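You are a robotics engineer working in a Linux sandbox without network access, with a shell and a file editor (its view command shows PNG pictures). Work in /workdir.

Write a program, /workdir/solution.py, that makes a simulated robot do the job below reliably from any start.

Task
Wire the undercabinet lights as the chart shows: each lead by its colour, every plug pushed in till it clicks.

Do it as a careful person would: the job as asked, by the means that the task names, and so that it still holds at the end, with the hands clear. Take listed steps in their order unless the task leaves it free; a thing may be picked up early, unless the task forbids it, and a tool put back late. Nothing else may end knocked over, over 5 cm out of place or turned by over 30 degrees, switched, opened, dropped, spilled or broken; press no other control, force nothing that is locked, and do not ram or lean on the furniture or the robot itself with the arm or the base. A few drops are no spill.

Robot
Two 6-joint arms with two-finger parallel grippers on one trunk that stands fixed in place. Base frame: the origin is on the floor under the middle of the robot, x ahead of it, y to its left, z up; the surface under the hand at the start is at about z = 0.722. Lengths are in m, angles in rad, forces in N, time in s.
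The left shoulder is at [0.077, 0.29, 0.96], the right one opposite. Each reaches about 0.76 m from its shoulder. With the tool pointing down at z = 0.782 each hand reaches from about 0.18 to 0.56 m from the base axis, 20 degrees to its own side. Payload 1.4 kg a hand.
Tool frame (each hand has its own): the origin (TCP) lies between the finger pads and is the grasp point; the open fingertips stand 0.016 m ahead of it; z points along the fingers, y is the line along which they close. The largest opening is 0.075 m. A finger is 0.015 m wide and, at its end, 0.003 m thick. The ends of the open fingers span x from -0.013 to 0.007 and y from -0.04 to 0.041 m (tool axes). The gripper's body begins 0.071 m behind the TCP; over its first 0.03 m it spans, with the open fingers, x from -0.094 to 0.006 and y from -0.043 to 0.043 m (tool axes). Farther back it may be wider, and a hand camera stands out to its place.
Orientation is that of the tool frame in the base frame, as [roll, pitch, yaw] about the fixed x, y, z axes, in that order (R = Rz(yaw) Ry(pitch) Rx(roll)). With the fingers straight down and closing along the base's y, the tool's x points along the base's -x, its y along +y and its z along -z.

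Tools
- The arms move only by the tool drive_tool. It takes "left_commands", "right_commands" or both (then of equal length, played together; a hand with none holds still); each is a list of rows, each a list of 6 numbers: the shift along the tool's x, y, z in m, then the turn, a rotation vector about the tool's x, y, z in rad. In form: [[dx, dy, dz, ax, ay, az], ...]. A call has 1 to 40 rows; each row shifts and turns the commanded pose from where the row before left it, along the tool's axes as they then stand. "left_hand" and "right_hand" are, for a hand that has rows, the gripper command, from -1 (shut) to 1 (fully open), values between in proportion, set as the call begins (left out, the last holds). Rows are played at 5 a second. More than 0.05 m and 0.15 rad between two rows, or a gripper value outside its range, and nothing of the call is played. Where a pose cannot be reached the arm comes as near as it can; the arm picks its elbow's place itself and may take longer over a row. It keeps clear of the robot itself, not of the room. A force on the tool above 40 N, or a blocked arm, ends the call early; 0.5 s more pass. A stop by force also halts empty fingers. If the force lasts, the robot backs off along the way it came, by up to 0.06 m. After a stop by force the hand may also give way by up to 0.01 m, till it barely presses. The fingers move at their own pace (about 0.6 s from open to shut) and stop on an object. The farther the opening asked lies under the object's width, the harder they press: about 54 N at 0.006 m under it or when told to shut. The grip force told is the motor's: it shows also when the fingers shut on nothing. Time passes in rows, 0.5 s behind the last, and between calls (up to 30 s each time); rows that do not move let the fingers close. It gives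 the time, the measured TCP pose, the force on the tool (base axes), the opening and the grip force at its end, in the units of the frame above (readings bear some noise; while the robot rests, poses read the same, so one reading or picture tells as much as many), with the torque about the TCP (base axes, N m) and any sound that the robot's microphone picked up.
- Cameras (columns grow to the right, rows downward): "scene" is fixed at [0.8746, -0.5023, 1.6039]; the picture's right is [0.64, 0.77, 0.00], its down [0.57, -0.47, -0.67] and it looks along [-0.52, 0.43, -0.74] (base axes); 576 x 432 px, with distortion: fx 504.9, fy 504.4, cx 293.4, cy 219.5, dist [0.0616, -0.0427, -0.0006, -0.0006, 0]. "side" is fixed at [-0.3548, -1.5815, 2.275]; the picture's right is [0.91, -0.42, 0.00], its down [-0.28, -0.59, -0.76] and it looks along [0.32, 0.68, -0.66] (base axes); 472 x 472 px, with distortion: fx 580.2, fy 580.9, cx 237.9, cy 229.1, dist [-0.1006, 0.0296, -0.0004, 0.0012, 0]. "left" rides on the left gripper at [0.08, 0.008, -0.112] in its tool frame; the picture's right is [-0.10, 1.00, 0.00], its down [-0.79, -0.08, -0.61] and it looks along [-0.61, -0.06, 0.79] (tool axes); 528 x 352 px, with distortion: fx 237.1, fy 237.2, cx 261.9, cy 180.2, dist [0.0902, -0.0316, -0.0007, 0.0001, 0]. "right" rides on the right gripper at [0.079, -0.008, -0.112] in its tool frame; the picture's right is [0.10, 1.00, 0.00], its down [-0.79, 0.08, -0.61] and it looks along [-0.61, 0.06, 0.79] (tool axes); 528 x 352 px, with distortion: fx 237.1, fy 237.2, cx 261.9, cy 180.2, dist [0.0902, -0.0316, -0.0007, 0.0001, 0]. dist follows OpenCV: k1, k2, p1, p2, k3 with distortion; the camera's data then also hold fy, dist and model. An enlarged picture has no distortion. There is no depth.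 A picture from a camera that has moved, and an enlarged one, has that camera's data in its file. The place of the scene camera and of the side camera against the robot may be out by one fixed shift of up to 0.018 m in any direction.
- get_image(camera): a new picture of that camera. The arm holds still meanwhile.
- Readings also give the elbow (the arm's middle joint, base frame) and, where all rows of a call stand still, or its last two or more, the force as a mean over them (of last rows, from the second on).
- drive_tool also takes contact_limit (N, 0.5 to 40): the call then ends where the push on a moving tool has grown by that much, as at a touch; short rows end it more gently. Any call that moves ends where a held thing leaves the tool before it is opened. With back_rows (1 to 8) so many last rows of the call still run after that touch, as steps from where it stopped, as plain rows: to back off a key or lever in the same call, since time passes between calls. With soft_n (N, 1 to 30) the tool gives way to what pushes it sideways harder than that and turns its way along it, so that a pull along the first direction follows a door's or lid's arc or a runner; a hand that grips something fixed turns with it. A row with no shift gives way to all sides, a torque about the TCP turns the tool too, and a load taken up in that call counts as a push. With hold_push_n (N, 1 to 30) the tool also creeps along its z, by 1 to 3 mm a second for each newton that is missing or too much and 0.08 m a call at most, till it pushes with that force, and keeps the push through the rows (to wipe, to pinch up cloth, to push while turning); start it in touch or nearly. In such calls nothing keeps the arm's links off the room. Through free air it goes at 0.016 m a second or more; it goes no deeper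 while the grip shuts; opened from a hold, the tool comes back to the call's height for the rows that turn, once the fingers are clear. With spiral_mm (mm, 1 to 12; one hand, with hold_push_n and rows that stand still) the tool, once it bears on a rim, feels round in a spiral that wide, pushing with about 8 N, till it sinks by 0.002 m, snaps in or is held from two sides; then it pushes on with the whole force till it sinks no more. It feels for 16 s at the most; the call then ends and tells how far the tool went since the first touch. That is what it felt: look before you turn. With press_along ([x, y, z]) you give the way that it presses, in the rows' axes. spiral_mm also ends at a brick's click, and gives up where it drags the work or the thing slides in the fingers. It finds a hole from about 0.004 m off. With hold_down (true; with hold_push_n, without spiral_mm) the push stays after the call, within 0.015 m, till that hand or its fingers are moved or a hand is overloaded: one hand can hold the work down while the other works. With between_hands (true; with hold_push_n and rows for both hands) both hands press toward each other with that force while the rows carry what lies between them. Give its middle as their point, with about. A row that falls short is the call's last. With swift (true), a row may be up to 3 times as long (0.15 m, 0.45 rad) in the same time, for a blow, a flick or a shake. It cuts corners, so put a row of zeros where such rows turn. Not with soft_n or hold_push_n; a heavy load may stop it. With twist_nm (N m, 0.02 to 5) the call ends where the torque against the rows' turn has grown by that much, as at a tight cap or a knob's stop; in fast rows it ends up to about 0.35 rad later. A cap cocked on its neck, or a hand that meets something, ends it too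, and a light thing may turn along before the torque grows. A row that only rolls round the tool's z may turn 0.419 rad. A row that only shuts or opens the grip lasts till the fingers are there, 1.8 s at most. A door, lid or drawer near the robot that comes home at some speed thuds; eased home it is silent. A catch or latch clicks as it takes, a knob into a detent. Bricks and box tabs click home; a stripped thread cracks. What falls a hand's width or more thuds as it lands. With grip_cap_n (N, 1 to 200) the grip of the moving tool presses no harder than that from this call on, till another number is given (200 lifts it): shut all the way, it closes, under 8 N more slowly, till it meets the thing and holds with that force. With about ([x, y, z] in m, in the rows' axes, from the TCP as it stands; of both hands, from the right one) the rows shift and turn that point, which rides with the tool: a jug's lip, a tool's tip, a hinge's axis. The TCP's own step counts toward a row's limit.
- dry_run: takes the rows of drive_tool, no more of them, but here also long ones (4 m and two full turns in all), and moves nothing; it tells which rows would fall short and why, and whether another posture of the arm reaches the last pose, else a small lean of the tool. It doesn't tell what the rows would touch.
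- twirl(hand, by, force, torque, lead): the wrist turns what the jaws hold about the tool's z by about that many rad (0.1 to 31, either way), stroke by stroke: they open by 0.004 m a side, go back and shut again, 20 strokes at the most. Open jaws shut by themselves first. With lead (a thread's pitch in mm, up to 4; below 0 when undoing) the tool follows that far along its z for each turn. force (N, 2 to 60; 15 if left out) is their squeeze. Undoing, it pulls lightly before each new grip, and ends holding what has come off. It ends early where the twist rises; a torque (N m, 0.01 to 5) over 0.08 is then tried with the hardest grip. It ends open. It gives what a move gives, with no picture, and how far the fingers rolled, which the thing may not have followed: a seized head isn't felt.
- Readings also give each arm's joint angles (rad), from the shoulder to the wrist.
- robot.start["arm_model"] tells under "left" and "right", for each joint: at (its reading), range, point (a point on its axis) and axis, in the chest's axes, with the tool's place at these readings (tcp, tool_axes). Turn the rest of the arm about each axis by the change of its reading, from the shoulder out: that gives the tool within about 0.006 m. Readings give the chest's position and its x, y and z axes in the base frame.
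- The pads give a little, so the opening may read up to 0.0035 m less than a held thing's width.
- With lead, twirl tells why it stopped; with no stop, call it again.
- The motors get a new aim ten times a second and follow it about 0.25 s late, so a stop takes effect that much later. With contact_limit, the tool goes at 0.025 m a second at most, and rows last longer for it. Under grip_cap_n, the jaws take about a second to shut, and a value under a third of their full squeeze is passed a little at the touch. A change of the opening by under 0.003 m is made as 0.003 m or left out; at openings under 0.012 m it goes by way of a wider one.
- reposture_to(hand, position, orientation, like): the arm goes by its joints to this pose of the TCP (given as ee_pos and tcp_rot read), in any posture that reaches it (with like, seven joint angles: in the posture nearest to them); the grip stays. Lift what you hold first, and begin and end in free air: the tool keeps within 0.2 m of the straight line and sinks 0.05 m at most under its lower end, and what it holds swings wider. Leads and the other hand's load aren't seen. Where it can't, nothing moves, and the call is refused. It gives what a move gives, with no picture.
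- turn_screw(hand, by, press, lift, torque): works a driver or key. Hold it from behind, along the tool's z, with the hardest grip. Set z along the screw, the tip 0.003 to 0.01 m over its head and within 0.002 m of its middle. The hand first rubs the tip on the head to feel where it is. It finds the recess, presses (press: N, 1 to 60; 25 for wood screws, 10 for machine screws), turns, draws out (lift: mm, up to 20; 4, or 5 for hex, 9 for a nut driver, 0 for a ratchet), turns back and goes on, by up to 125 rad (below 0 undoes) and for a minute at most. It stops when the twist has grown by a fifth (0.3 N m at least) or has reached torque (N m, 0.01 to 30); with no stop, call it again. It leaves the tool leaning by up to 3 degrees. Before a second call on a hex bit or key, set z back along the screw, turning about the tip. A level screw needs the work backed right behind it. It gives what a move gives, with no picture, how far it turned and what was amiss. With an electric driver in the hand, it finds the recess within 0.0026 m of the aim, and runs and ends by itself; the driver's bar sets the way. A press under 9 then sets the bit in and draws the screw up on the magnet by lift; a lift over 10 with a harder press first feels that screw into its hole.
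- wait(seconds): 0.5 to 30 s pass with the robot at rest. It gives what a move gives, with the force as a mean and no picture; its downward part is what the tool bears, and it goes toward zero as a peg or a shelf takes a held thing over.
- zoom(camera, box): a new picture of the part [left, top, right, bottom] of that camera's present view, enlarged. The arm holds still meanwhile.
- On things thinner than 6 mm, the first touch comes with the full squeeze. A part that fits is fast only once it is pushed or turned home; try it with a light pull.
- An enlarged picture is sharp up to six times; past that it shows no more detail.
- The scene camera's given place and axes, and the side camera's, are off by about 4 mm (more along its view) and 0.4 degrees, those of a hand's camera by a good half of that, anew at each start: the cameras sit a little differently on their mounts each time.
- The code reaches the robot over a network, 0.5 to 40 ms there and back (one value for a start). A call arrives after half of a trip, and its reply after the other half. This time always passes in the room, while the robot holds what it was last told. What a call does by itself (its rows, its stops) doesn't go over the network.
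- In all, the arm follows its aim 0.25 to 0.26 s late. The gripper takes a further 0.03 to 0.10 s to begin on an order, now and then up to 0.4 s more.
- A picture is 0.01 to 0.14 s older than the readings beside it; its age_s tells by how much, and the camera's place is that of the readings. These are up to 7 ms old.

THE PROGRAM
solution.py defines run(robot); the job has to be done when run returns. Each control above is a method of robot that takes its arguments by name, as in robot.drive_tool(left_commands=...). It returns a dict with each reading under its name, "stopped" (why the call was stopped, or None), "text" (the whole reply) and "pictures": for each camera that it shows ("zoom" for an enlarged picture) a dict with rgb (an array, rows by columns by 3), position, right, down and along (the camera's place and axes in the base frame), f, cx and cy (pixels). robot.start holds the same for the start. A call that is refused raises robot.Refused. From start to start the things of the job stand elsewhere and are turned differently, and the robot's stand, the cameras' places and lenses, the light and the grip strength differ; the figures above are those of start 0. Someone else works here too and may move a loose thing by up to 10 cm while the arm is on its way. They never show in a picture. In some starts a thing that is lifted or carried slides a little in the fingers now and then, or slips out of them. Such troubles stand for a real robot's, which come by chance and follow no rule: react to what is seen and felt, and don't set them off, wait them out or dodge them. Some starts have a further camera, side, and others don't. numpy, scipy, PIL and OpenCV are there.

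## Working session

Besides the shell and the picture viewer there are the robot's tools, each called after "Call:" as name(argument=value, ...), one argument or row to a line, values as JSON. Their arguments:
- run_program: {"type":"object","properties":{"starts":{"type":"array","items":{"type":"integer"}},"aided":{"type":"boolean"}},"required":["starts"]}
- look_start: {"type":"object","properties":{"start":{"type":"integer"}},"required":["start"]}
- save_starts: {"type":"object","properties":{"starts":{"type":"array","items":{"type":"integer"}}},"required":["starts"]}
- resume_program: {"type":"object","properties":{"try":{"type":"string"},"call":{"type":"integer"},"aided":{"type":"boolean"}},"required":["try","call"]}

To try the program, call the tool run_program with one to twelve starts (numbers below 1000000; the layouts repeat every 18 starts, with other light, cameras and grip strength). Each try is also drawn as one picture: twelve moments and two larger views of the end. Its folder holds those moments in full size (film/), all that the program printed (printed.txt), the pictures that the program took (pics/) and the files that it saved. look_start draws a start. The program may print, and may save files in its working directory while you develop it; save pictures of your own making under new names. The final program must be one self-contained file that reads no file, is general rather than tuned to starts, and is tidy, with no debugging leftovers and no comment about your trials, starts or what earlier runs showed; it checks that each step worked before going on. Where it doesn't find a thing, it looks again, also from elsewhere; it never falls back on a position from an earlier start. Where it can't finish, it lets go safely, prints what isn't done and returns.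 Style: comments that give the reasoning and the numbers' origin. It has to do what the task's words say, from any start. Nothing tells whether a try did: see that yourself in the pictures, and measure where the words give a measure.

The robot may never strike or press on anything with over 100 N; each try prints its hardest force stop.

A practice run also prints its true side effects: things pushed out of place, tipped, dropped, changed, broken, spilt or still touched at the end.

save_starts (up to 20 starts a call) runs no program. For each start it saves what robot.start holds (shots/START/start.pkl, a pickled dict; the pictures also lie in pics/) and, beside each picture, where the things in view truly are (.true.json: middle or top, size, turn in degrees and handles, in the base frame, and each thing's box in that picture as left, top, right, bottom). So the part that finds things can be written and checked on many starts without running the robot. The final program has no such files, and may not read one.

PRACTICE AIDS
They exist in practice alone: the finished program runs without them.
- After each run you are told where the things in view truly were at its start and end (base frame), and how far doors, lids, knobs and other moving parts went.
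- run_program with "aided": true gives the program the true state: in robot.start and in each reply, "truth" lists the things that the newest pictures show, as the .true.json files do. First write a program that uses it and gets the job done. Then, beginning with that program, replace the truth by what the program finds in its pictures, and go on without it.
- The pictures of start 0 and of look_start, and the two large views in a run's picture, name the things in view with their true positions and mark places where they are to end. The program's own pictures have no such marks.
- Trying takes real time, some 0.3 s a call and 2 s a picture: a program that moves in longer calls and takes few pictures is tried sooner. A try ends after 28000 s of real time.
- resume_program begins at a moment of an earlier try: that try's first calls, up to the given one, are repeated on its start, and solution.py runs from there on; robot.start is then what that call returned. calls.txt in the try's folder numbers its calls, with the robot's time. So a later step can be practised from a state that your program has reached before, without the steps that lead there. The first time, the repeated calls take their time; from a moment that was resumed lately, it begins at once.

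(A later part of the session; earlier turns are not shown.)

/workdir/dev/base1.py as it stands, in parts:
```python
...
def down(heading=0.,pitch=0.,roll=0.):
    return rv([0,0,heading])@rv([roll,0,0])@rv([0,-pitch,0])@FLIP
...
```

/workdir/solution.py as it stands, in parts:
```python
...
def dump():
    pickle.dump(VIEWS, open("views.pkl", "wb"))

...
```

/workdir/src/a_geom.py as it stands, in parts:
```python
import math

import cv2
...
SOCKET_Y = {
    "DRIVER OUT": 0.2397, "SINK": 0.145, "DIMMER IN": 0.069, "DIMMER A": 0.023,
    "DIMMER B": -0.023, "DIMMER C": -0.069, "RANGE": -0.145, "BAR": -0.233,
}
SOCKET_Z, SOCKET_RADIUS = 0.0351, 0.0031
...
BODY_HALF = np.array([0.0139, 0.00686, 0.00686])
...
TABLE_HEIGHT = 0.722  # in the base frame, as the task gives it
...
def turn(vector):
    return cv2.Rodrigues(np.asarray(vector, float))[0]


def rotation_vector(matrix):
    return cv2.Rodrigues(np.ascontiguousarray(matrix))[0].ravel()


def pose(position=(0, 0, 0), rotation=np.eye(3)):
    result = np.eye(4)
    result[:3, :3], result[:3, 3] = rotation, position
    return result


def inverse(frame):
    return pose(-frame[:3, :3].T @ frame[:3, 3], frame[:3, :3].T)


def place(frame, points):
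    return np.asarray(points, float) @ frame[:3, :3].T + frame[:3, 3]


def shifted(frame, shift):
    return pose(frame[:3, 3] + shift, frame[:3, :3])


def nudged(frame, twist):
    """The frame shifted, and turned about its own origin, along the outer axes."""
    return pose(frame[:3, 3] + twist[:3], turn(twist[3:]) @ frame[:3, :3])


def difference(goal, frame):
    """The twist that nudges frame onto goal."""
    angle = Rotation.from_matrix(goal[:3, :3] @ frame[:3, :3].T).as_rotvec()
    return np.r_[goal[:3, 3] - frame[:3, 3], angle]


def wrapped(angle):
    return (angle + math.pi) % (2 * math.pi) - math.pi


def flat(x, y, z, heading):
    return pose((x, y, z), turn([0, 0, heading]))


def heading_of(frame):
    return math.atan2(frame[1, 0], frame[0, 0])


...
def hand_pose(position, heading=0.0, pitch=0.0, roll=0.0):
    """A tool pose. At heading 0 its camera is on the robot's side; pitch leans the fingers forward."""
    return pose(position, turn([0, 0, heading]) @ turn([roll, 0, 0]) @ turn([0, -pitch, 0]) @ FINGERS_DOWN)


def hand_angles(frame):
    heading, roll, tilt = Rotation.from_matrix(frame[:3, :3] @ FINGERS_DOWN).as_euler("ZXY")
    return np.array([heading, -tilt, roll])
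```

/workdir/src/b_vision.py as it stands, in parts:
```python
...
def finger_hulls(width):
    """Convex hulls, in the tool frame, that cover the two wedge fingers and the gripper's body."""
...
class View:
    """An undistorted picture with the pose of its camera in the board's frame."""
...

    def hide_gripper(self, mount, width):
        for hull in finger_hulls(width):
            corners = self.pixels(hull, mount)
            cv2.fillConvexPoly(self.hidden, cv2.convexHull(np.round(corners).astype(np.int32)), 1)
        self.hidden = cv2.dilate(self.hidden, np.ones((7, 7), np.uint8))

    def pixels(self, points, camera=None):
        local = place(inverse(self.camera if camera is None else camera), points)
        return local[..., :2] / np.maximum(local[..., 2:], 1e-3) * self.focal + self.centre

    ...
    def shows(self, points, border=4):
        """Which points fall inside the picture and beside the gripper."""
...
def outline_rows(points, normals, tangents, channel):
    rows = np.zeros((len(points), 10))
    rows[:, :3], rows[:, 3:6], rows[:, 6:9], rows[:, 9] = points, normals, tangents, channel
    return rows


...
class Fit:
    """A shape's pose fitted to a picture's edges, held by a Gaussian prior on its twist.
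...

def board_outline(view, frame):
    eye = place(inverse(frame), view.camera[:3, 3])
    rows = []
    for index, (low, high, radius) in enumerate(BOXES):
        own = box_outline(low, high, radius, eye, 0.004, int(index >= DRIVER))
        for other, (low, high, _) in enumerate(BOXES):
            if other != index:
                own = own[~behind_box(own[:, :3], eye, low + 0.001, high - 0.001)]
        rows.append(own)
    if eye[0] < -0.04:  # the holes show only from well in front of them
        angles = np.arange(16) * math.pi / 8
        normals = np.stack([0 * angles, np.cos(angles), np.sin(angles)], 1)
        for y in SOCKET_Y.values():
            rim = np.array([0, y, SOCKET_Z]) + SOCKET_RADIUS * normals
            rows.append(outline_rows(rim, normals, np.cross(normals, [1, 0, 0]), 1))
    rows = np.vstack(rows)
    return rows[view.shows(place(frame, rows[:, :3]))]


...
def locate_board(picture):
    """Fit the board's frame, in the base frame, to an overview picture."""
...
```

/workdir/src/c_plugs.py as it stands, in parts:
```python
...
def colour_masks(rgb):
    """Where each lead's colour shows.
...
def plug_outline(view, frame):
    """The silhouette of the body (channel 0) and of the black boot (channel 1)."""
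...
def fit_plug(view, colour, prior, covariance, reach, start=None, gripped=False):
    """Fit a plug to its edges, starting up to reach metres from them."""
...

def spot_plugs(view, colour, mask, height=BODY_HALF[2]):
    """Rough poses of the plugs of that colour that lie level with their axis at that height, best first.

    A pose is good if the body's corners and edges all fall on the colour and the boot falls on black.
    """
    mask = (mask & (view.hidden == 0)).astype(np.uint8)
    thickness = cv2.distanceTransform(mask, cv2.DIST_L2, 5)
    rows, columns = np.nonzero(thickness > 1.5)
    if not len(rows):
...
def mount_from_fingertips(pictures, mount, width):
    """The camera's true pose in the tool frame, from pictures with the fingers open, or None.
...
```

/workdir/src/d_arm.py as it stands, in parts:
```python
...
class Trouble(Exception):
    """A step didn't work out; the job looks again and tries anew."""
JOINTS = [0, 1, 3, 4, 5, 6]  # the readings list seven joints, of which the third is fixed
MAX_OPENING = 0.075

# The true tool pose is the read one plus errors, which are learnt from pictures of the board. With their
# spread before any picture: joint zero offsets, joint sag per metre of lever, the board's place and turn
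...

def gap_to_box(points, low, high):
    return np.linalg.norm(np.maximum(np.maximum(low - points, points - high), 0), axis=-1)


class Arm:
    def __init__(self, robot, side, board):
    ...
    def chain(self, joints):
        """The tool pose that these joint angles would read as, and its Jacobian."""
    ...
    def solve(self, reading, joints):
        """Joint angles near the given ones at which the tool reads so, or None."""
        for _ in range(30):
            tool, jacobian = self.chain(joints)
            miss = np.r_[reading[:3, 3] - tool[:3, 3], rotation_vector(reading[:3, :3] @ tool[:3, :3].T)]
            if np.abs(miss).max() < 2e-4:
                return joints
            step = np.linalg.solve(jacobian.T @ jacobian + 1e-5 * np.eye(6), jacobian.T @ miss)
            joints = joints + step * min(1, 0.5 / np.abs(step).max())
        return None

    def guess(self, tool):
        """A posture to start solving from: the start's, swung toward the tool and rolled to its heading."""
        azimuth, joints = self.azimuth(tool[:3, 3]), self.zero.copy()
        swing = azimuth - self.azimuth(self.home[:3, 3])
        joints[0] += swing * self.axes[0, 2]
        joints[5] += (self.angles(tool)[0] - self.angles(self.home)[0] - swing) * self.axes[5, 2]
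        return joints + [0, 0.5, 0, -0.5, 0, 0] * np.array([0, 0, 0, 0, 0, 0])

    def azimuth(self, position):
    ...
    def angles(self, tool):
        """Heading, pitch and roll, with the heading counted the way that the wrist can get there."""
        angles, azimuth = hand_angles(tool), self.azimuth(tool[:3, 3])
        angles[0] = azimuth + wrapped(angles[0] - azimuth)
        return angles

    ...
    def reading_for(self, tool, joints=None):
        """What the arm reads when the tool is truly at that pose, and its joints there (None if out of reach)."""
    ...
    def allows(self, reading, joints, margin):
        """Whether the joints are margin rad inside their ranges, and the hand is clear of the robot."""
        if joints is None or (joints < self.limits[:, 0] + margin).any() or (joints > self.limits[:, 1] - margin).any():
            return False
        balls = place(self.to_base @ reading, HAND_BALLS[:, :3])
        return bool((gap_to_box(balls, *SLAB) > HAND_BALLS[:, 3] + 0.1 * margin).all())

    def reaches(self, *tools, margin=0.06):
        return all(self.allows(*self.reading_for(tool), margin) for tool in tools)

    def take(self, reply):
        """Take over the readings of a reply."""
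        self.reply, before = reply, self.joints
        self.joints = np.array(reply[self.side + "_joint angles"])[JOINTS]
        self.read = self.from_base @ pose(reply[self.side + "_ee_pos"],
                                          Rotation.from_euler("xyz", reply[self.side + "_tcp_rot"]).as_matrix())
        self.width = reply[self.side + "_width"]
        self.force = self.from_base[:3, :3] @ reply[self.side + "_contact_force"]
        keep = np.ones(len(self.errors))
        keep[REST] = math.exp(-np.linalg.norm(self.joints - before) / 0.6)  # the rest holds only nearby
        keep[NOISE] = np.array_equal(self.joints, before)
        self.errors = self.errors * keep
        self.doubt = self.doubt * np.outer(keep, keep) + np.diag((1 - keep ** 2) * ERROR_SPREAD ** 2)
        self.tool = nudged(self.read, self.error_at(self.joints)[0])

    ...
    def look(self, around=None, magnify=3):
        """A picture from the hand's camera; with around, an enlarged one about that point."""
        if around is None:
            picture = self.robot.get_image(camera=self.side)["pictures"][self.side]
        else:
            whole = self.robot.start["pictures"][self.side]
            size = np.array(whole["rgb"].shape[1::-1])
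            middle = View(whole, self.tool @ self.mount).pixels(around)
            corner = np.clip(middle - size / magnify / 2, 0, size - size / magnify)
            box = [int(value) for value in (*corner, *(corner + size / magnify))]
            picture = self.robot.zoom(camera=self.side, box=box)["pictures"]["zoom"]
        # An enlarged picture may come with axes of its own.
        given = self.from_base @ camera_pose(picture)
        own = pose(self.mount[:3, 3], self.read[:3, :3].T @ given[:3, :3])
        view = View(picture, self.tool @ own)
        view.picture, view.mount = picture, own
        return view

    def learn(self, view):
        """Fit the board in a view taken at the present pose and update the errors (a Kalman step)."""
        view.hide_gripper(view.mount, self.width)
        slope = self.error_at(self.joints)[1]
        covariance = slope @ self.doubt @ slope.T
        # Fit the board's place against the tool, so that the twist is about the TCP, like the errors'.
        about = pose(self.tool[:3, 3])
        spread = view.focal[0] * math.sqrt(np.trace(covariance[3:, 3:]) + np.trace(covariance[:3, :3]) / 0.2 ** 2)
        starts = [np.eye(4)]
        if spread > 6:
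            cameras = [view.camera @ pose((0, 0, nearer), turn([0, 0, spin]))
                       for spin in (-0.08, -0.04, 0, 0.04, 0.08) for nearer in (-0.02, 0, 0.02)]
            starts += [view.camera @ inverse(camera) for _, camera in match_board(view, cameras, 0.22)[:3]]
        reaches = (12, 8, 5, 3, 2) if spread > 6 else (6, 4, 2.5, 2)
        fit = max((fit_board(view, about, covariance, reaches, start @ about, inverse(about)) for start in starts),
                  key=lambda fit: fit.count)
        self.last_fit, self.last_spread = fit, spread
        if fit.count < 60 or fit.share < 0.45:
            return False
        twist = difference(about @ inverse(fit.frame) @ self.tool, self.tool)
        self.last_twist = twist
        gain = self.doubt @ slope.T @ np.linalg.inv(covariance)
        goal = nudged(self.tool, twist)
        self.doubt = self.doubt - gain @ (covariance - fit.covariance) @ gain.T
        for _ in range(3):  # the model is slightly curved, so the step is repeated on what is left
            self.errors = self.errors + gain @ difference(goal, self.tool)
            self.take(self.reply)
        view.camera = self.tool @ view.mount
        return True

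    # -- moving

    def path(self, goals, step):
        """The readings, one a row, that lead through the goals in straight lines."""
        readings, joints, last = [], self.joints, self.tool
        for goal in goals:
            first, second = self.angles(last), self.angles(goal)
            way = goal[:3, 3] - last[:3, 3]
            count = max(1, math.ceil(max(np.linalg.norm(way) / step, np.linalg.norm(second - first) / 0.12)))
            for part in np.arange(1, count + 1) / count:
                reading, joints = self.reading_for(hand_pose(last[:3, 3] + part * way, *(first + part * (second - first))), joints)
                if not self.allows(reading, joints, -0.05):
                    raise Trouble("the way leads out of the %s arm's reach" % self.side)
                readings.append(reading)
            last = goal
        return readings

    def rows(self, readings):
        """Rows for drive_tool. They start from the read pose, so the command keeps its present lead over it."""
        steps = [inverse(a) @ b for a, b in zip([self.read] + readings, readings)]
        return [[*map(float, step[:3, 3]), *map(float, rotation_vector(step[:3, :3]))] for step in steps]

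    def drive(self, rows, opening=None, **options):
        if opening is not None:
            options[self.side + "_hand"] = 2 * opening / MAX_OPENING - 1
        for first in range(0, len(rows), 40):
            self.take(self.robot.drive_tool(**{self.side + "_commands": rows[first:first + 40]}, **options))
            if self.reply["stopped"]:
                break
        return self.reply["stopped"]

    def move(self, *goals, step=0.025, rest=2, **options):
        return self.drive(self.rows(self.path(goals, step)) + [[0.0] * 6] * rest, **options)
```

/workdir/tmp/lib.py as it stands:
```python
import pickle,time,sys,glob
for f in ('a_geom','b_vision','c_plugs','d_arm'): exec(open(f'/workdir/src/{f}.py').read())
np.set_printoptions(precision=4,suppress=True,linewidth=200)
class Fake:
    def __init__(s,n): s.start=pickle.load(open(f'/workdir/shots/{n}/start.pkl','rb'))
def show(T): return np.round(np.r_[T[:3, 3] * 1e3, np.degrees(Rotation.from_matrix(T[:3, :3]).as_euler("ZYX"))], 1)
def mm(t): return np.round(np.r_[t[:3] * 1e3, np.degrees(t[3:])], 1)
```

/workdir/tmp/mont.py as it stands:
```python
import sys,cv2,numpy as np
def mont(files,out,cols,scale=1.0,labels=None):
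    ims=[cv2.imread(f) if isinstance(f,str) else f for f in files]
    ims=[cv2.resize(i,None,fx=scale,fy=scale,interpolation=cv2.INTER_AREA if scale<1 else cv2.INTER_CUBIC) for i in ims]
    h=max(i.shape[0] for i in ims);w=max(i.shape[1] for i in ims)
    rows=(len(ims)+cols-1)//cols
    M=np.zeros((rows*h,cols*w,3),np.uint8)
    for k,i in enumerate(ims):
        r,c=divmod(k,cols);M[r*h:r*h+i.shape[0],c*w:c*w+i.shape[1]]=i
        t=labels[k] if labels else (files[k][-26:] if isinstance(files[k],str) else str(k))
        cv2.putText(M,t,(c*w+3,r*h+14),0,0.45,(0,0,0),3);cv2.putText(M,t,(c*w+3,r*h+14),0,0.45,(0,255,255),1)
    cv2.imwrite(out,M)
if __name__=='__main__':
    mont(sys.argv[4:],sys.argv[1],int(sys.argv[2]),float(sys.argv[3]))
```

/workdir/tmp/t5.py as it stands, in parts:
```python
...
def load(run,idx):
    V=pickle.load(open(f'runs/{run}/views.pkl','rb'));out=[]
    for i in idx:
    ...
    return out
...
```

```bash
cd /workdir && python3 - <<'E'
p='src/d_arm.py';s=open(p).read()
s=s.replace("        return joints + [0, 0.5, 0, -0.5, 0, 0] * np.array([0, 0, 0, 0, 0, 0])\n","        return joints\n")
a=s.index('    # -- moving')
s=s[:a]+'''    # -- moving

    def path(self, goals, step):
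        """The readings, one a row, that lead through the goals in straight lines.

        Where a line leaves the arm's reach, the joints take the direct way to its next point in reach.
        """
        readings, joints, last = [], self.joints, self.tool
        for goal in goals:
            first, second = self.angles(last), self.angles(goal)
            way = goal[:3, 3] - last[:3, 3]
            count = max(1, math.ceil(max(np.linalg.norm(way) / step, np.linalg.norm(second - first) / 0.12)))
            skipped = 0
            for part in np.arange(1, count + 1) / count:
                tool = hand_pose(last[:3, 3] + part * way, *(first + part * (second - first)))
                reading, ahead = self.reading_for(tool, joints)
                if not self.allows(reading, ahead, 0):
                    skipped += 2
                    continue
                readings += [self.chain(joints + (ahead - joints) * k / (skipped + 1))[0] for k in range(1, skipped + 1)]
                readings.append(reading)
                joints, skipped = ahead, 0
            if skipped:
                raise Trouble("a place is out of the %s arm's reach" % self.side)
            last = goal
        return readings

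    def drive(self, readings, opening=None, rest=2, start=None, **options):
        """Go through the readings. The rows begin at the read pose, so the command keeps its lead over it."""
        rows, last = [], self.read if start is None else start
        for reading in readings:
            twist = difference(reading, last)
            count = 1 + int(max(np.linalg.norm(twist[:3]) / 0.045, np.linalg.norm(twist[3:]) / 0.14))
            for _ in range(count):
                step = inverse(last) @ nudged(last, twist / count)
                rows.append([*map(float, step[:3, 3]), *map(float, rotation_vector(step[:3, :3]))])
                last = last @ step
        rows += [[0.0] * 6] * rest
        if opening is not None:
            options[self.side + "_hand"] = 2 * opening / MAX_OPENING - 1
        for first in range(0, len(rows), 40):
            self.take(self.robot.drive_tool(**{self.side + "_commands": rows[first:first + 40]}, **options))
            if self.reply["stopped"]:
                say("STOPPED", extra(self.reply))  #D
                return False
        return True

    def move(self, *goals, step=0.025, **options):
        if not self.drive(self.path(goals, step), **options):
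            raise Trouble("the %s arm was stopped: %s" % (self.side, self.reply["stopped"]))

    def settle(self, goal, tolerance):
        """Take out the soft joints' lag. Gives the distance that is left."""
        for _ in range(3):
            miss = difference(goal, self.tool)
            if np.linalg.norm(miss[:3]) < tolerance and np.linalg.norm(miss[3:]) < 0.02:
                break
            self.move(nudged(self.tool, 0.85 * miss), rest=1)
        return np.linalg.norm(difference(goal, self.tool)[:3])

    def grip(self, opening):
        self.drive([], opening, rest=4)

    def above(self, tool, height):
        """A pose in reach over the tool at that height or more, leaning differently where it must."""
        heading, pitch, _ = self.angles(tool)
        spot = np.array([*tool[:2, 3], max(height, tool[2, 3])])
        azimuth = self.azimuth(spot)
        for inward in (0, 0.03, -0.03, 0.06):
            for lean in (0, 0.15, -0.15, 0.3, -0.3, 0.45, -0.45, 0.6):
                raised = hand_pose(spot - inward * np.array([math.cos(azimuth), math.sin(azimuth), 0]), heading, pitch + lean)
                if self.reaches(raised, margin=0.02):
                    return raised
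        raise Trouble("the %s arm finds no way up" % self.side)

    def travel(self, goal, height=CRUISE_HEIGHT, **options):
        """Go up, across and down."""
        self.move(self.above(self.tool, height), self.above(goal, height), goal, step=0.035, **options)
'''
s=s.replace("MAX_OPENING = 0.075\n","MAX_OPENING = 0.075\nCRUISE_HEIGHT = 0.11  # of the TCP; the fingertips then clear the units by 4 cm\n")
open(p,'w').write(s)
E
cat > src/e_job.py <<'E'


# ---------------------------------------------------------------------------
# The job
# ---------------------------------------------------------------------------

SIDES = {"left": 1, "right": -1}
LYING = BODY_HALF[2]  # the height of a plug's axis on the table


def find_board(robot):
    """The board's frame in the base frame. The median of three cameras outvotes one that an arm blinds."""
    frames = [locate_board(robot.start["pictures"][camera]).frame for camera in ("scene", "left", "right")]
    x, y, heading = np.median([(frame[0, 3], frame[1, 3], heading_of(frame)) for frame in frames], 0)
    return flat(x, y, TABLE_HEIGHT, heading)


def grip_on_plug(backward, pitch, along):
    """The tool's pose in the plug's frame. A forward grip has the camera on the cord's side."""
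    tool = hand_pose((0, 0, 0), math.pi if backward else 0, pitch)
    corners = place(tool, [(0.006, 0, 0.016), (-0.007, 0, 0.016)])
    return shifted(tool, [along - corners[:, 0].mean(), 0, 0.0015 - LYING - corners[:, 2].min()])


class Job:
    def __init__(self, robot):
        self.robot = robot
        board = find_board(robot)
        say("board", show(board))  #D
        self.arms = {side: Arm(robot, side, board) for side in SIDES}
        self.seated = set()

    def park(self, arm):
        arm.travel(arm.from_base @ hand_pose((0.29, 0.45 * SIDES[arm.side], 0.93), 0.5 * SIDES[arm.side]))

    def calibrate(self, arm):
        """Learn the arm's errors from views of the board in postures like those of the job."""
        sign = SIDES[arm.side]
        pictures = [self.robot.start["pictures"][arm.side]]
        for y, heading in ((0.42, 0.3), (0.25, 0)):
            arm.travel(arm.from_base @ hand_pose((0.29, y * sign, 0.92), heading * sign))
            pictures.append(arm.look().picture)
        mount = mount_from_fingertips(pictures, arm.mount, arm.width)
        say("mount", None if mount is None else mm(difference(mount, arm.mount)))  #D
        arm.mount = arm.mount if mount is None else mount
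        learnt = 0
        for x, y, z, heading, pitch in ((-0.12, 0.12, 0.2, 0, 0.1), (-0.11, 0.27, 0.14, -0.8, 0.2), (-0.09, 0.12, 0.13, 0.7, 0.1),
                                        (-0.07, 0.12, 0.11, 0, 0.45), (-0.06, 0.31, 0.11, -1.6, 0)):
            arm.travel(arm.above(hand_pose((x, y * sign, z), heading * sign, pitch), z))
            learnt += arm.learn(arm.look())
        if learnt < 3:
            raise Trouble("the %s camera doesn't find the board" % arm.side)

    def spot(self, arm, colour, near):
        """Look closely at a plug that lies about there."""
        view = arm.look(near[:3, 3], 2.5)
        view.hide_gripper(view.mount, arm.width)
        frames = [frame for _, frame in spot_plugs(view, colour, colour_masks(view.rgb)[colour])]
        if not frames:
            raise Trouble("the %s plug is no longer where it was seen" % colour)
        rough = min(frames, key=lambda frame: np.linalg.norm(frame[:3, 3] - near[:3, 3]))
        fit = fit_plug(view, colour, rough, np.diag([0.005, 0.005, 0.0007, 0.03, 0.03, 0.15]) ** 2, 0.003)
        say("spot", colour, show(near), show(fit.frame), fit.count, round(fit.share, 2)); keep("spot", view, [fit.frame], False)  #D
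        return flat(*fit.frame[:2, 3], LYING, heading_of(fit.frame))

    def pick(self, arm, colour, plug, grip):
        arm.travel(plug @ grip @ pose((0, 0, -0.045)), opening=0.034)
        plug = self.spot(arm, colour, plug)
        goal = plug @ grip
        arm.move(shifted(goal, [0, 0, 0.016]), step=0.015, rest=1)
        arm.settle(shifted(goal, [0, 0, 0.016]), 0.0015)
        arm.move(goal, step=0.008, rest=1)
        arm.settle(goal, 0.0012)
        arm.grip(0)
        say("closed", arm.width, mm(difference(arm.tool, goal)), arm.force.round(1))  #D
        return inverse(arm.tool) @ plug
E
cat > dev/dbg.py <<'E'


# ---- development helpers
import pickle, time
np.set_printoptions(precision=4, suppress=True, linewidth=200)
LOG = open("log.txt", "w")
VIEWS = []
CALLS = [0]
def say(*a):
    print("[%d]" % CALLS[0], *a, file=LOG, flush=True)
def mm(t):
    t = np.asarray(t)
    return np.round(np.r_[t[:3] * 1e3, np.degrees(t[3:])], 1)
def show(T):
    return np.round(np.r_[T[:3, 3] * 1e3, np.degrees(Rotation.from_matrix(T[:3, :3]).as_euler("ZYX"))], 1)
def showh(T):
    return np.round(np.r_[T[:3, 3] * 1e3, np.degrees(hand_angles(T))], 1)
def extra(o):
    return ' / '.join(l for l in o['text'].split('\n') if not l.startswith(('left_', 'right_', 'chest', 'time_s', 'left joints', 'right joints')))
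def keep(name, view, frames=(), board=True):
    im = np.ascontiguousarray(view.rgb[..., ::-1].astype(np.uint8))
    im = cv2.resize(im, None, fx=1.5, fy=1.5, interpolation=cv2.INTER_CUBIC)
    def dots(P, c):
        for q in view.pixels(P):
            if np.abs(q).max() < 5000: cv2.circle(im, tuple(np.round((q + .5) * 1.5 - .5).astype(int).tolist()), 0, c, -1)
    if board: dots(board_outline(view, np.eye(4))[:, :3], (0, 0, 255))
    for f in frames:
        dots(place(f, plug_outline(view, f)[:, :3]), (255, 0, 255))
        dots(place(f, [(x, 0, 0) for x in np.linspace(0.014, 0.024, 8)]), (255, 255, 0))
    n = CALLS[0]
    cv2.imwrite("v%03d_%s.jpg" % (n, name), im, [cv2.IMWRITE_JPEG_QUALITY, 88])
    pic = {k: v for k, v in view.picture.items() if k != 'rgb'}
    pic['png'] = cv2.imencode('.png', view.picture['rgb'])[1].tobytes()
    pickle.dump(dict(name=name, picture=pic, camera=view.camera, mount=view.mount, frames=list(frames), width=getattr(view, 'width', None)), open("v%03d_%s.pkl" % (n, name), "wb"))
class Counted:
    """Counts the calls, so that the log's numbers match calls.txt."""
    def __init__(s, robot):
        s.r = robot; s.start = robot.start; s.Refused = robot.Refused; s.truth = {}
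    def __getattr__(s, k):
        f = getattr(s.r, k)
        def g(**kw):
            CALLS[0] += 1
            o = f(**kw); s.last = o
            return o
        return g
def snap(robot, name, camera='scene', box=None):
    o = robot.get_image(camera=camera) if box is None else robot.zoom(camera=camera, box=box)
    im = o['pictures'][camera if box is None else 'zoom']['rgb']
    cv2.imwrite('s%03d_%s.jpg' % (CALLS[0], name), im[..., ::-1])
    return o
def truth_plugs(o, arm, colour):
    out = []
    for t in o.get('truth', {}).get('things', []) if isinstance(o.get('truth'), dict) else o.get('truth', []):
        if t['name'] == colour + ' plug':
            out.append(np.r_[(place(arm.from_base, t['centre']) * 1e3).round(), t.get('yaw', 0), t.get('tilt', 0)])
    return out
E
cat > dev/build.sh <<'E'
#!/bin/bash
# usage: build.sh extra files...   (concatenates the library and the given files into solution.py)
cd /workdir; cat src/a_geom.py src/b_vision.py src/c_plugs.py src/d_arm.py src/e_job.py "$@" > solution.py; python3 -m py_compile solution.py && wc -l solution.py
E
python3 - <<'E'
p='/workdir/src/d_arm.py';s=open(p).read()
s=s.replace("        self.last_fit, self.last_spread = fit, spread\n","")
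s=s.replace("        self.last_twist = twist\n","        say('learn', fit.count, round(fit.share, 2), round(spread, 1), mm(twist))  #D\n")
s=s.replace("        if fit.count < 60 or fit.share < 0.45:\n","        if fit.count < 60 or fit.share < 0.45:\n            say('learn failed', fit.count, round(fit.share, 2)); keep('nolearn', view)  #D\n")
s=s.replace("view.picture, view.mount = picture, own\n","view.picture, view.mount = picture, own\n        view.width = self.width  #D\n")
open(p,'w').write(s)
E
cat > dev/y1.py <<'E'

def both(robot, R, name, c):
    o = snap(robot, name); say(name, showh(R.tool), truth_plugs(o, R, c))
    snap(robot, name + 'S', 'side', [150, 110, 390, 350])
def run(robot):
    robot = Counted(robot)
    J = Job(robot); L, R = J.arms['left'], J.arms['right']
    J.park(L); J.calibrate(R)
    plug = R.from_base @ flat(0.274, -0.297, 0.729, math.radians(202))
    held = J.pick(R, 'green', plug, grip_on_plug(True, -0.2, 0))
    pickle.dump(dict(board=R.to_base, errors=R.errors, doubt=R.doubt, mount=R.mount, held=held), open('state.pkl', 'wb'))
    say('STATE')
    h = R.angles(R.tool)[0]
    for x, z, p in ((-0.14, 0.1, 0), (-0.11, 0.18, 0.1), (-0.08, 0.26, 0.3), (-0.06, 0.32, 0.5), (-0.06, 0.39, 0.65)):
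        R.move(hand_pose((x, -0.3, z), h, p)); both(robot, R, 'up', 'green')
    for x, y, z, hh, p in ((-0.06, -0.38, 0.39, -0.2, 0.65), (-0.08, -0.33, 0.3, -0.5, 0.5), (-0.1, -0.25, 0.2, -0.9, 0.2), (-0.11, -0.17, 0.11, -1.2, 0), (-0.12, -0.1, 0.025, -1.5, -0.2)):
        R.move(hand_pose((x, y, z), hh, p)); both(robot, R, 'down', 'green')
    R.grip(0.03); R.move(shifted(R.tool, [0, 0, 0.08])); both(robot, R, 'free', 'green')
E
dev/build.sh dev/dbg.py dev/y1.py
```

```text
963 solution.py
```

Call:
run_program(
  starts=[0],
  aided=true,
)

```text
start 0: the program ran to its end; ended at 62 s after 55 calls; force stops 0; side effects: none; picture: runs/013_start0/film.png
truly, at the start (base frame, m): red lead middle [0.502, 0.394, 0.725]; red plug middle [0.41, 0.488, 0.729], turned -126.0 degrees; red plug middle [0.385, 0.454, 0.729], turned -126.0 degrees; blue lead middle [0.363, 0.403, 0.73]; blue plug middle [0.234, 0.381, 0.729], turned -70.0 degrees; blue plug middle [0.248, 0.341, 0.729], turned -70.0 degrees; green lead middle [0.39, -0.284, 0.725]; green plug middle [0.258, -0.258, 0.729], turned -68.0 degrees; green plug middle [0.274, -0.297, 0.729], turned -68.0 degrees; yellow lead middle [0.353, -0.467, 0.725]; yellow plug middle [0.237, -0.405, 0.729], turned -109.0 degrees; yellow plug middle [0.223, -0.445, 0.729], turned -109.0 degrees
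truly, at the end (base frame, m): red lead middle [0.502, 0.394, 0.725]; red plug middle [0.41, 0.488, 0.729], turned -126.0 degrees; red plug middle [0.385, 0.454, 0.729], turned -126.0 degrees; blue lead middle [0.363, 0.403, 0.73]; blue plug middle [0.234, 0.381, 0.729], turned -70.0 degrees; blue plug middle [0.248, 0.341, 0.729], turned -70.0 degrees; green lead middle [0.26, -0.252, 0.726]; green plug middle [0.39, -0.304, 0.729], turned 131.0 degrees; green plug middle [0.311, -0.101, 0.732], turned -177.0 degrees; yellow lead middle [0.353, -0.467, 0.725]; yellow plug middle [0.237, -0.405, 0.729], turned -109.0 degrees; yellow plug middle [0.223, -0.445, 0.729], turned -109.0 degrees; wiring chart middle [0.743, -0.064, 0.855], turned -91.0 degrees
```

```bash
cd /workdir && cat runs/013_start0/log.txt && python3 tmp/mont.py tmp/m1.png 4 0.8 $(ls runs/013_start0/s*_{up,down,free}.jpg | sort)
```

```text
[0] board [424.4  -1.5 722.    2.    0.    0. ]
[5] mount [-3.5  2.1  3.3  0.   0.   0. ]
[7] learn 554 0.92 64.8 [-4.3  0.2  2.1  1.7 -3.3  0.2]
[9] learn 198 0.88 9.4 [ 3.5 -3.5  0.6  0.  -0.1 -0.1]
[11] learn 291 0.96 5.1 [-0.3 -0.5  0.6 -0.  -0.4 -0. ]
[13] learn 438 0.94 5.0 [-2.7 -1.1 -0.6  0.   0.2 -0. ]
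[15] learn 121 0.87 5.0 [ 0.   1.2  0.2  0.2 -0.1  0.1]
[17] spot green [-160.9 -290.     7.  -160.     0.     0. ] [-154.  -299.4    6.6 -158.4    0.2   -0.8] 122 0.86
[21] closed 0.0129 [ 0.3  0.2  0.1  0.1  0.3 -0.1] [-3.1  0.3  3.1]
[21] STATE
[23] up [-137.1 -300.6   98.    21.6    0.1   -0. ] [array([-175., -250.,    7.,  -68.,   90.]), array([-142., -291.,   85.,  -69.,   78.])]
[26] up [-112.4 -301.1  178.3   21.5    5.4   -0.3] [array([-176., -248.,    9.,  -68.,   90.]), array([-115., -292.,  166.,  -69.,   73.])]
[29] up [ -78.9 -300.8  260.6   21.3   17.2    0.2] [array([-174., -238.,    7.,  -87.,   90.]), array([ -78., -292.,  249.,  -69.,   61.])]
[32] up [ -60.4 -300.8  319.2   21.5   28.7    0.3] [array([-160., -242.,    9.,  173.,   80.]), array([ -56., -292.,  309.,  -69.,   50.])]
[35] up [ -59.7 -299.7  390.4   21.6   37.3   -0.2] [array([-109., -252.,   17.,  107.,   47.]), array([ -53., -291.,  382.,  -69.,   41.])]
[38] down [ -64.2 -376.1  388.6  -10.2   36.4    0.5] [array([ -75., -282.,   16.,   76.,   50.]), array([ -60., -372.,  380., -100.,   42.])]
[41] down [ -76.4 -331.9  301.9  -28.5   29.     0.1] [array([ -67., -299.,    7.,   76.,   90.]), array([ -73., -328.,  292., -119.,   49.])]
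[44] down [ -95.8 -253.5  201.5  -51.9   12.4   -0.3] [array([ -67., -299.,    7., -125.,   90.]), array([ -95., -248.,  189., -142.,   66.])]
[47] down [-110.8 -167.7  111.7  -68.6    0.2   -0.1] [array([ -54., -299.,    7.,  149.,   90.]), array([-110., -161.,   99., -159.,   78.])]
[50] down [-118.   -98.8   23.7  -86.1  -11.2   -0. ] [array([ -45., -301.,    7.,  132.,   90.]), array([-116.,  -90.,   12., -177.,   89.])]
[54] free [-115.6  -98.9  101.3  -86.5  -11.7    0.3] [array([ -45., -301.,    7.,  131.,   90.]), array([-117.,  -95.,   10., -177.,   84.])]
```

View /workdir/tmp/m1.png

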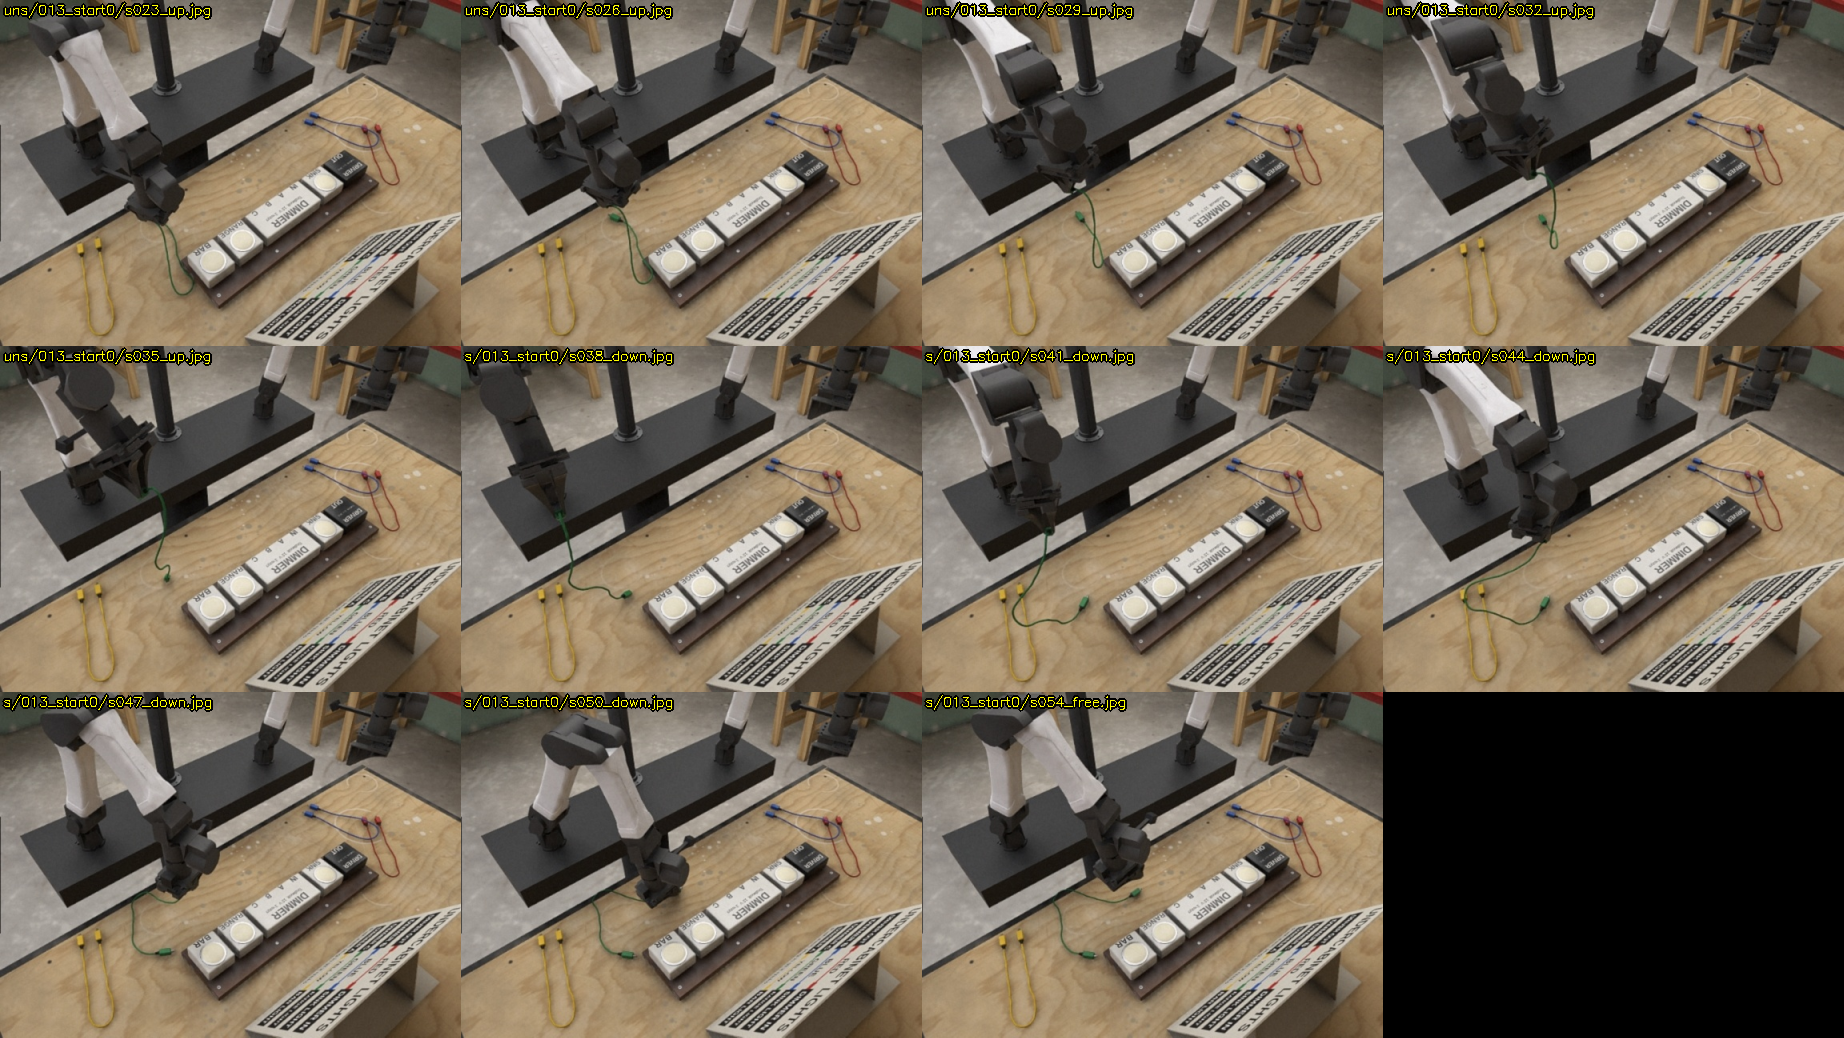

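```bash
cd /workdir && grep -v -E '^(learn|inhand)' runs/011_start0/log.txt | cut -c1-260 | tail -32; python3 - <<'E'
import json,glob
for n in (0,4,5,8,17,15,10,2):
    d={}
    for f in glob.glob(f'/workdir/shots/{n}/pics/*.true.json'):
        for t in json.load(open(f))['things']:
            if 'lead' in t['name']: d[t['name'][:-5]]=t['top_z']
    print(n,d)
E
```

```text
ATTEMPT 0 0.0035 [-2.6 -0.5 -0.4] [1.1 1.1 3.4] [-0.5  1.1 -0.3] [-0.2 -0.3  0.8] [ 0.9 -0.2 -0. ]
    [-23.5 -69.4  37.6] [-22.2 -69.3  38.2] [-21.4 -69.2  38.6] [-20.9 -69.2  38.5] [-19.5 -69.3  37.8] [-10.1  -1.9   0.5] 
   true [-23.1 -68.2  36.7  -0.   -0.    0.1]
ATTEMPT 0 -0.0015 [2.4 1.6 3.6] [1.9 0.3 0.6] [ 0.1 -0.1  0.2] [-0.7 -0.7 -0.6] [-0.1 -0.5 -0.4]
    [-23.2 -68.5  34.1] [-22.8 -69.2  33.2] [-22.  -69.   33.5] [-21.6 -68.7  33.6] [-20.6 -69.1  33.8] [-15.7  -5.    2.3] 
   true [-24.7 -67.7  33.6   0.7   0.1  -0.4]
ATTEMPT 0.0025 0.001 [2.1 1.3 3.3] [ 1.3 -1.6 -0.4] [1.6 1.  1.3] [-1.6  0.9 -0.4] [-0.3 -0.5 -0.5]
    [-23.5 -66.7  35.2] [-22.9 -67.   34.6] [-22.2 -67.   34.6] [-21.3 -66.7  35.1] [-20.6 -66.9  36.2] [-14.1  -4.7  -2. ] 
   true [-24.7 -66.   35.1   0.5  -0.2  -0.4]
ATTEMPT -0.0025 0.001 [3.2 1.  4.5] [ 0.1  0.5 -0.4] [ 0.7 -0.1  0.2] [ 0.6  0.7 -0.2] [-2.   0.5 -0.3]
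    [-22.7 -72.1  36. ] [-21.3 -71.6  36.2] [-18.8 -70.6  36.4] [-17.3 -70.7  36.7] [-16.  -70.6  36.7] [-15.4  -2.5   2.8] 
   true [-20.1 -68.8  36.3   1.7  -0.5   0. ]
ATTEMPT 0 0.005 [-5.7 -1.2  1.4] [1.4 0.3 1.6] [-0.3  0.8  0.4] [0.1 0.2 0.2] [ 0.9  0.5 -0.1]
    [-22.9 -68.   40.5] [-22.4 -68.1  40.3] [-21.6 -68.4  40.1] [-20.8 -68.   39.8] [-20.1 -67.9  40.3] [-16.1  -5.6   2.9] 
   true [-24.7 -66.4  39.5   0.9   0.2  -0.3]
ATTEMPT 0 -0.003 [4.4 2.2 2.9] [ 1.2  0.2 -0.2] [-1.2 -1.2 -0.8] [-0.2 -0.1  0.6] [0.  1.6 0.4]
    [-23.4 -69.   32.6] [-22.8 -69.4  31.7] [-22.  -69.2  30.8] [-21.3 -69.1  30.9] [-20.5 -69.2  31.4] [-8.2  2.4  2.4] 
   true [-24.4 -67.6  30.6   1.   -0.1  -0.2]
ATTEMPT 0.004 0.001 [2.9 3.8 4.1] [-0.5  0.2 -0.6] [ 1.3 -0.5 -0. ] [ 0.9 -0.6  0.5] [ 0.1 -1.  -0. ]
    [-23.1 -65.1  35.7] [-22.3 -65.7  34.8] [-21.7 -65.4  34.6] [-21.2 -65.4  35.3] [-20.4 -65.   36. ] [-12.4  -4.9  -0.6] 
   true [-24.2 -63.8  35.    0.7  -0.8  -0.3]
ATTEMPT 0 0.001 [3.2 1.9 3.8] [ 0.1  0.2 -0.4] [ 0.1 -1.1  1. ] [ 0.7  0.9 -0.6] [-2.5 -0.8 -1.4]
    [-22.5 -69.   36.5] [-21.8 -69.   35.7] [-20.8 -69.   35.5] [-19.8 -69.1  36.1] [-18.9 -69.5  36.4] [-15.7 -69.7  37.3] [-13.7 -69.2  37.2] [-13.1 -69.6  37.6] [-12.7 -69.5  37.7] [-11.7 -69.6  37.8] [-10.7 -69.4  38.1] [-32.1  -7.    4.3] 
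21 [-10.4 -69.2  38.3  -0.1  -0.2   0.1] [-32.   -6.2   4.4] [ -0.8  -0.6  -1.2 -19.6   9.6  -0.1] [ 91.9  20.6  32.2   4.5 -22.5  -4.4] 
22 [-10.1 -69.5  38.1  -0.1  -0.2   0.1] [-33.6  -5.6   4.2] [ -0.9  -0.6  -1.3 -20.5  10.1  -0.1] [ 96.   21.5  34.8   4.7 -23.5  -4.7] 
hold [-15.7 -70.3  37.6   0.7   2.3  -0.7] [-0.9  2.1  1.8] stops so far: 1 / stopped in row 4 (right hand): the arm was blocked; the commanded pose is now the measured one
after [-16.7 -70.4  37.7   0.7   2.5  -0.7] [-2.1  1.8  1.1] stops so far: 1
opened [-12.2 -69.1  37.6   0.6   1.4  -0.1] [ 3.8  1.6 -1.2] stops so far: 1
0 {'red': 0.729, 'blue': 0.738, 'green': 0.729, 'yellow': 0.729}
4 {'red': 0.729, 'blue': 0.729, 'green': 0.729, 'yellow': 0.729}
5 {'red': 0.729, 'blue': 0.729, 'green': 0.729, 'yellow': 0.73}
8 {'red': 0.729, 'blue': 0.729, 'green': 0.729, 'yellow': 0.729}
17 {'red': 0.729, 'blue': 0.729, 'green': 0.729, 'yellow': 0.729}
15 {'red': 0.729, 'blue': 0.729, 'green': 0.729, 'yellow': 0.729}
10 {'red': 0.729, 'blue': 0.729, 'green': 0.729, 'yellow': 0.729}
2 {'red': 0.729, 'blue': 0.729, 'green': 0.729, 'yellow': 0.729}
```

```bash
cd /workdir && python3 - <<'E'
p='src/c_plugs.py';s=open(p).read()
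s=s.replace('''def spot_plugs(view''','''def fit_socket(view, socket):
    """The middle of a socket's hole, as this view shows it on the plane of the faces."""
    bright = np.sqrt(view.rgb.mean(2) + 8) / 5
    rim = hole_outline(0, 0, 32)

    def outline_at(frame):
        return rim[view.shows(place(frame, rim[:, :3]))]

    covariance = np.diag([1e-5, 0.001, 0.001, 1e-5, 1e-5, 1e-5]) ** 2
    return Fit(view, [bright, -bright], outline_at, pose((0, SOCKET_Y[socket], SOCKET_Z)), covariance, (6, 4, 2), 1.0)


def spot_plugs(view''')
open(p,'w').write(s)
p='src/b_vision.py';s=open(p).read()
s=s.replace('''def board_outline(view, frame):''','''def hole_outline(y, z, count):
    angles = np.arange(count) * 2 * math.pi / count
    normals = np.stack([0 * angles, np.cos(angles), np.sin(angles)], 1)
    return outline_rows([0, y, z] + SOCKET_RADIUS * normals, normals, np.cross(normals, [1, 0, 0]), 1)


def board_outline(view, frame):''')
a=s.index("        angles = np.arange(16) * math.pi / 8");b=s.index("    rows = np.vstack(rows)\n    return rows[view.shows")
s=s[:a]+"        rows += [hole_outline(y, SOCKET_Z, 16) for y in SOCKET_Y.values()]\n"+s[b:]
s=s.replace('''    def hide_gripper(self, mount, width):
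        for hull in finger_hulls(width):
            corners = self.pixels(hull, mount)
            cv2.fillConvexPoly(self.hidden, cv2.convexHull(np.round(corners).astype(np.int32)), 1)
''','''    def hide(self, points, camera=None):
        """Leave out what the convex hull of these points covers."""
        corners = np.clip(self.pixels(points, camera), -1e5, 1e5)
        cv2.fillConvexPoly(self.hidden, cv2.convexHull(np.round(corners).astype(np.int32)), 1)

    def hide_gripper(self, mount, width):
        for hull in finger_hulls(width):
            self.hide(hull, mount)
''')
open(p,'w').write(s)
p='src/a_geom.py';s=open(p).read()
s=s.replace('''def wrapped(angle):''','''def box_corners(low, high):
    return np.array(list(itertools.product(*zip(low, high))))


def gap_to_box(points, low, high):
    return np.linalg.norm(np.maximum(np.maximum(low - points, points - high), 0), axis=-1)


def wrapped(angle):''').replace("import math\n","import itertools\nimport math\n")
open(p,'w').write(s)
p='src/d_arm.py';s=open(p).read()
s=s.replace('''

def gap_to_box(points, low, high):
    return np.linalg.norm(np.maximum(np.maximum(low - points, points - high), 0), axis=-1)
''','''
# N m per rad of each joint, from how far the joints give way under a push.
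STIFFNESS = np.array([330, 330, 330, 13, 12.5, 12.5])
''')
s=s.replace('''    def take(self, reply):''','''    def pressing(self, tool, point, force):
        """The command, and its joints, that makes the tool push along x at that point with that force.

        The wrist is far softer than the shoulder, so a command straight ahead would tip the plug and jam it.
        Each joint is instead aimed beyond its place by the torque that the push takes, over its stiffness.
        """
        reading, joints = self.reading_for(tool)
        if joints is None:
            return reading, None
        unloaded, jacobian = self.chain(joints)
        push = np.array([force, 0, 0])
        joints = joints + jacobian.T @ np.r_[push, np.cross(point - tool[:3, 3], push)] / STIFFNESS
        return nudged(reading, difference(self.chain(joints)[0], unloaded)), joints

    def take(self, reply):''')
s=s.replace('''    def travel(self''','''    def leaning_out(self, position, heading, lean):
        """A tool pose with the fingers leant away from the shoulder, which lets the hand rise higher."""
        azimuth = self.azimuth(position)
        tilt = turn(lean * np.array([math.sin(azimuth), -math.cos(azimuth), 0]))
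        return pose(position, tilt @ hand_pose(position, heading)[:3, :3])

    def travel(self''')
open(p,'w').write(s)
E
cat > tmp/t12.py <<'E'
exec(open('tmp/lib.py').read())
sys.path.insert(0,'tmp');from mont import mont
r=Fake(0);board=flat(0.478,0.0,0.722,0)
A=Arm(r,'right',board)
for z in (0.40,0.43,0.46):
  for lean in (0.5,0.65,0.8):
    print(z,lean,[''.join('#' if A.reaches(A.leaning_out((x,-0.3,z),h,lean)) else '.' for x in np.arange(-0.2,0.11,0.025)) for h in (0,-0.9,-1.8,1.8)])
ims=[]
for (x,z,p,w) in ((-0.12,0.17,-0.3,0),(-0.17,0.2,-0.1,0),(-0.17,0.2,-0.1,0.075),(-0.22,0.26,0.1,0)):
    ys=np.arange(0.72,-0.72,-0.004);xs=np.arange(0.32,-0.33,-0.004)
    P=np.stack([*np.meshgrid(xs,ys,indexing='ij'),np.zeros((len(xs),len(ys)))],-1);im=np.zeros(P.shape,np.uint8)
    for k,y in enumerate((-0.14,-0.47)):
        T=hand_pose((x,y,z),0,p);print(A.reaches(T),end=' ')
        v=View(r.start['pictures']['right'],T@A.mount);v.hide_gripper(A.mount,w);im[...,k+1]=v.shows(P)*200
    im[(abs(P[...,0]+0.24)<0.002)|(abs(P[...,0])<0.002)|(abs(abs(P[...,1])-0.68)<0.002)|(abs(P[...,1])<0.002)]=255
    ims.append(im)
mont(ims,'tmp/m1.png',2,1.5)
E
sed -i 's/^for f in (/say=keep=lambda *a,**k:None\nfor f in (/' tmp/lib.py; python3 tmp/t12.py
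```

```text
0.4 0.5 ['########.....', '#########....', '############.', '############.']
0.4 0.65 ['###########..', '############.', '#############', '#############']
0.4 0.8 ['#############', '#############', '#############', '#############']
0.43 0.5 ['.............', '.............', '..#######....', '..#######....']
0.43 0.65 ['#########....', '##########...', '#############', '#############']
0.43 0.8 ['############.', '#############', '#############', '#############']
0.46 0.5 ['.............', '.............', '.............', '.............']
0.46 0.65 ['..####.......', '.#######.....', '.##########..', '.##########..']
0.46 0.8 ['##########...', '###########..', '#############', '#############']
True True True True True True True True 
```

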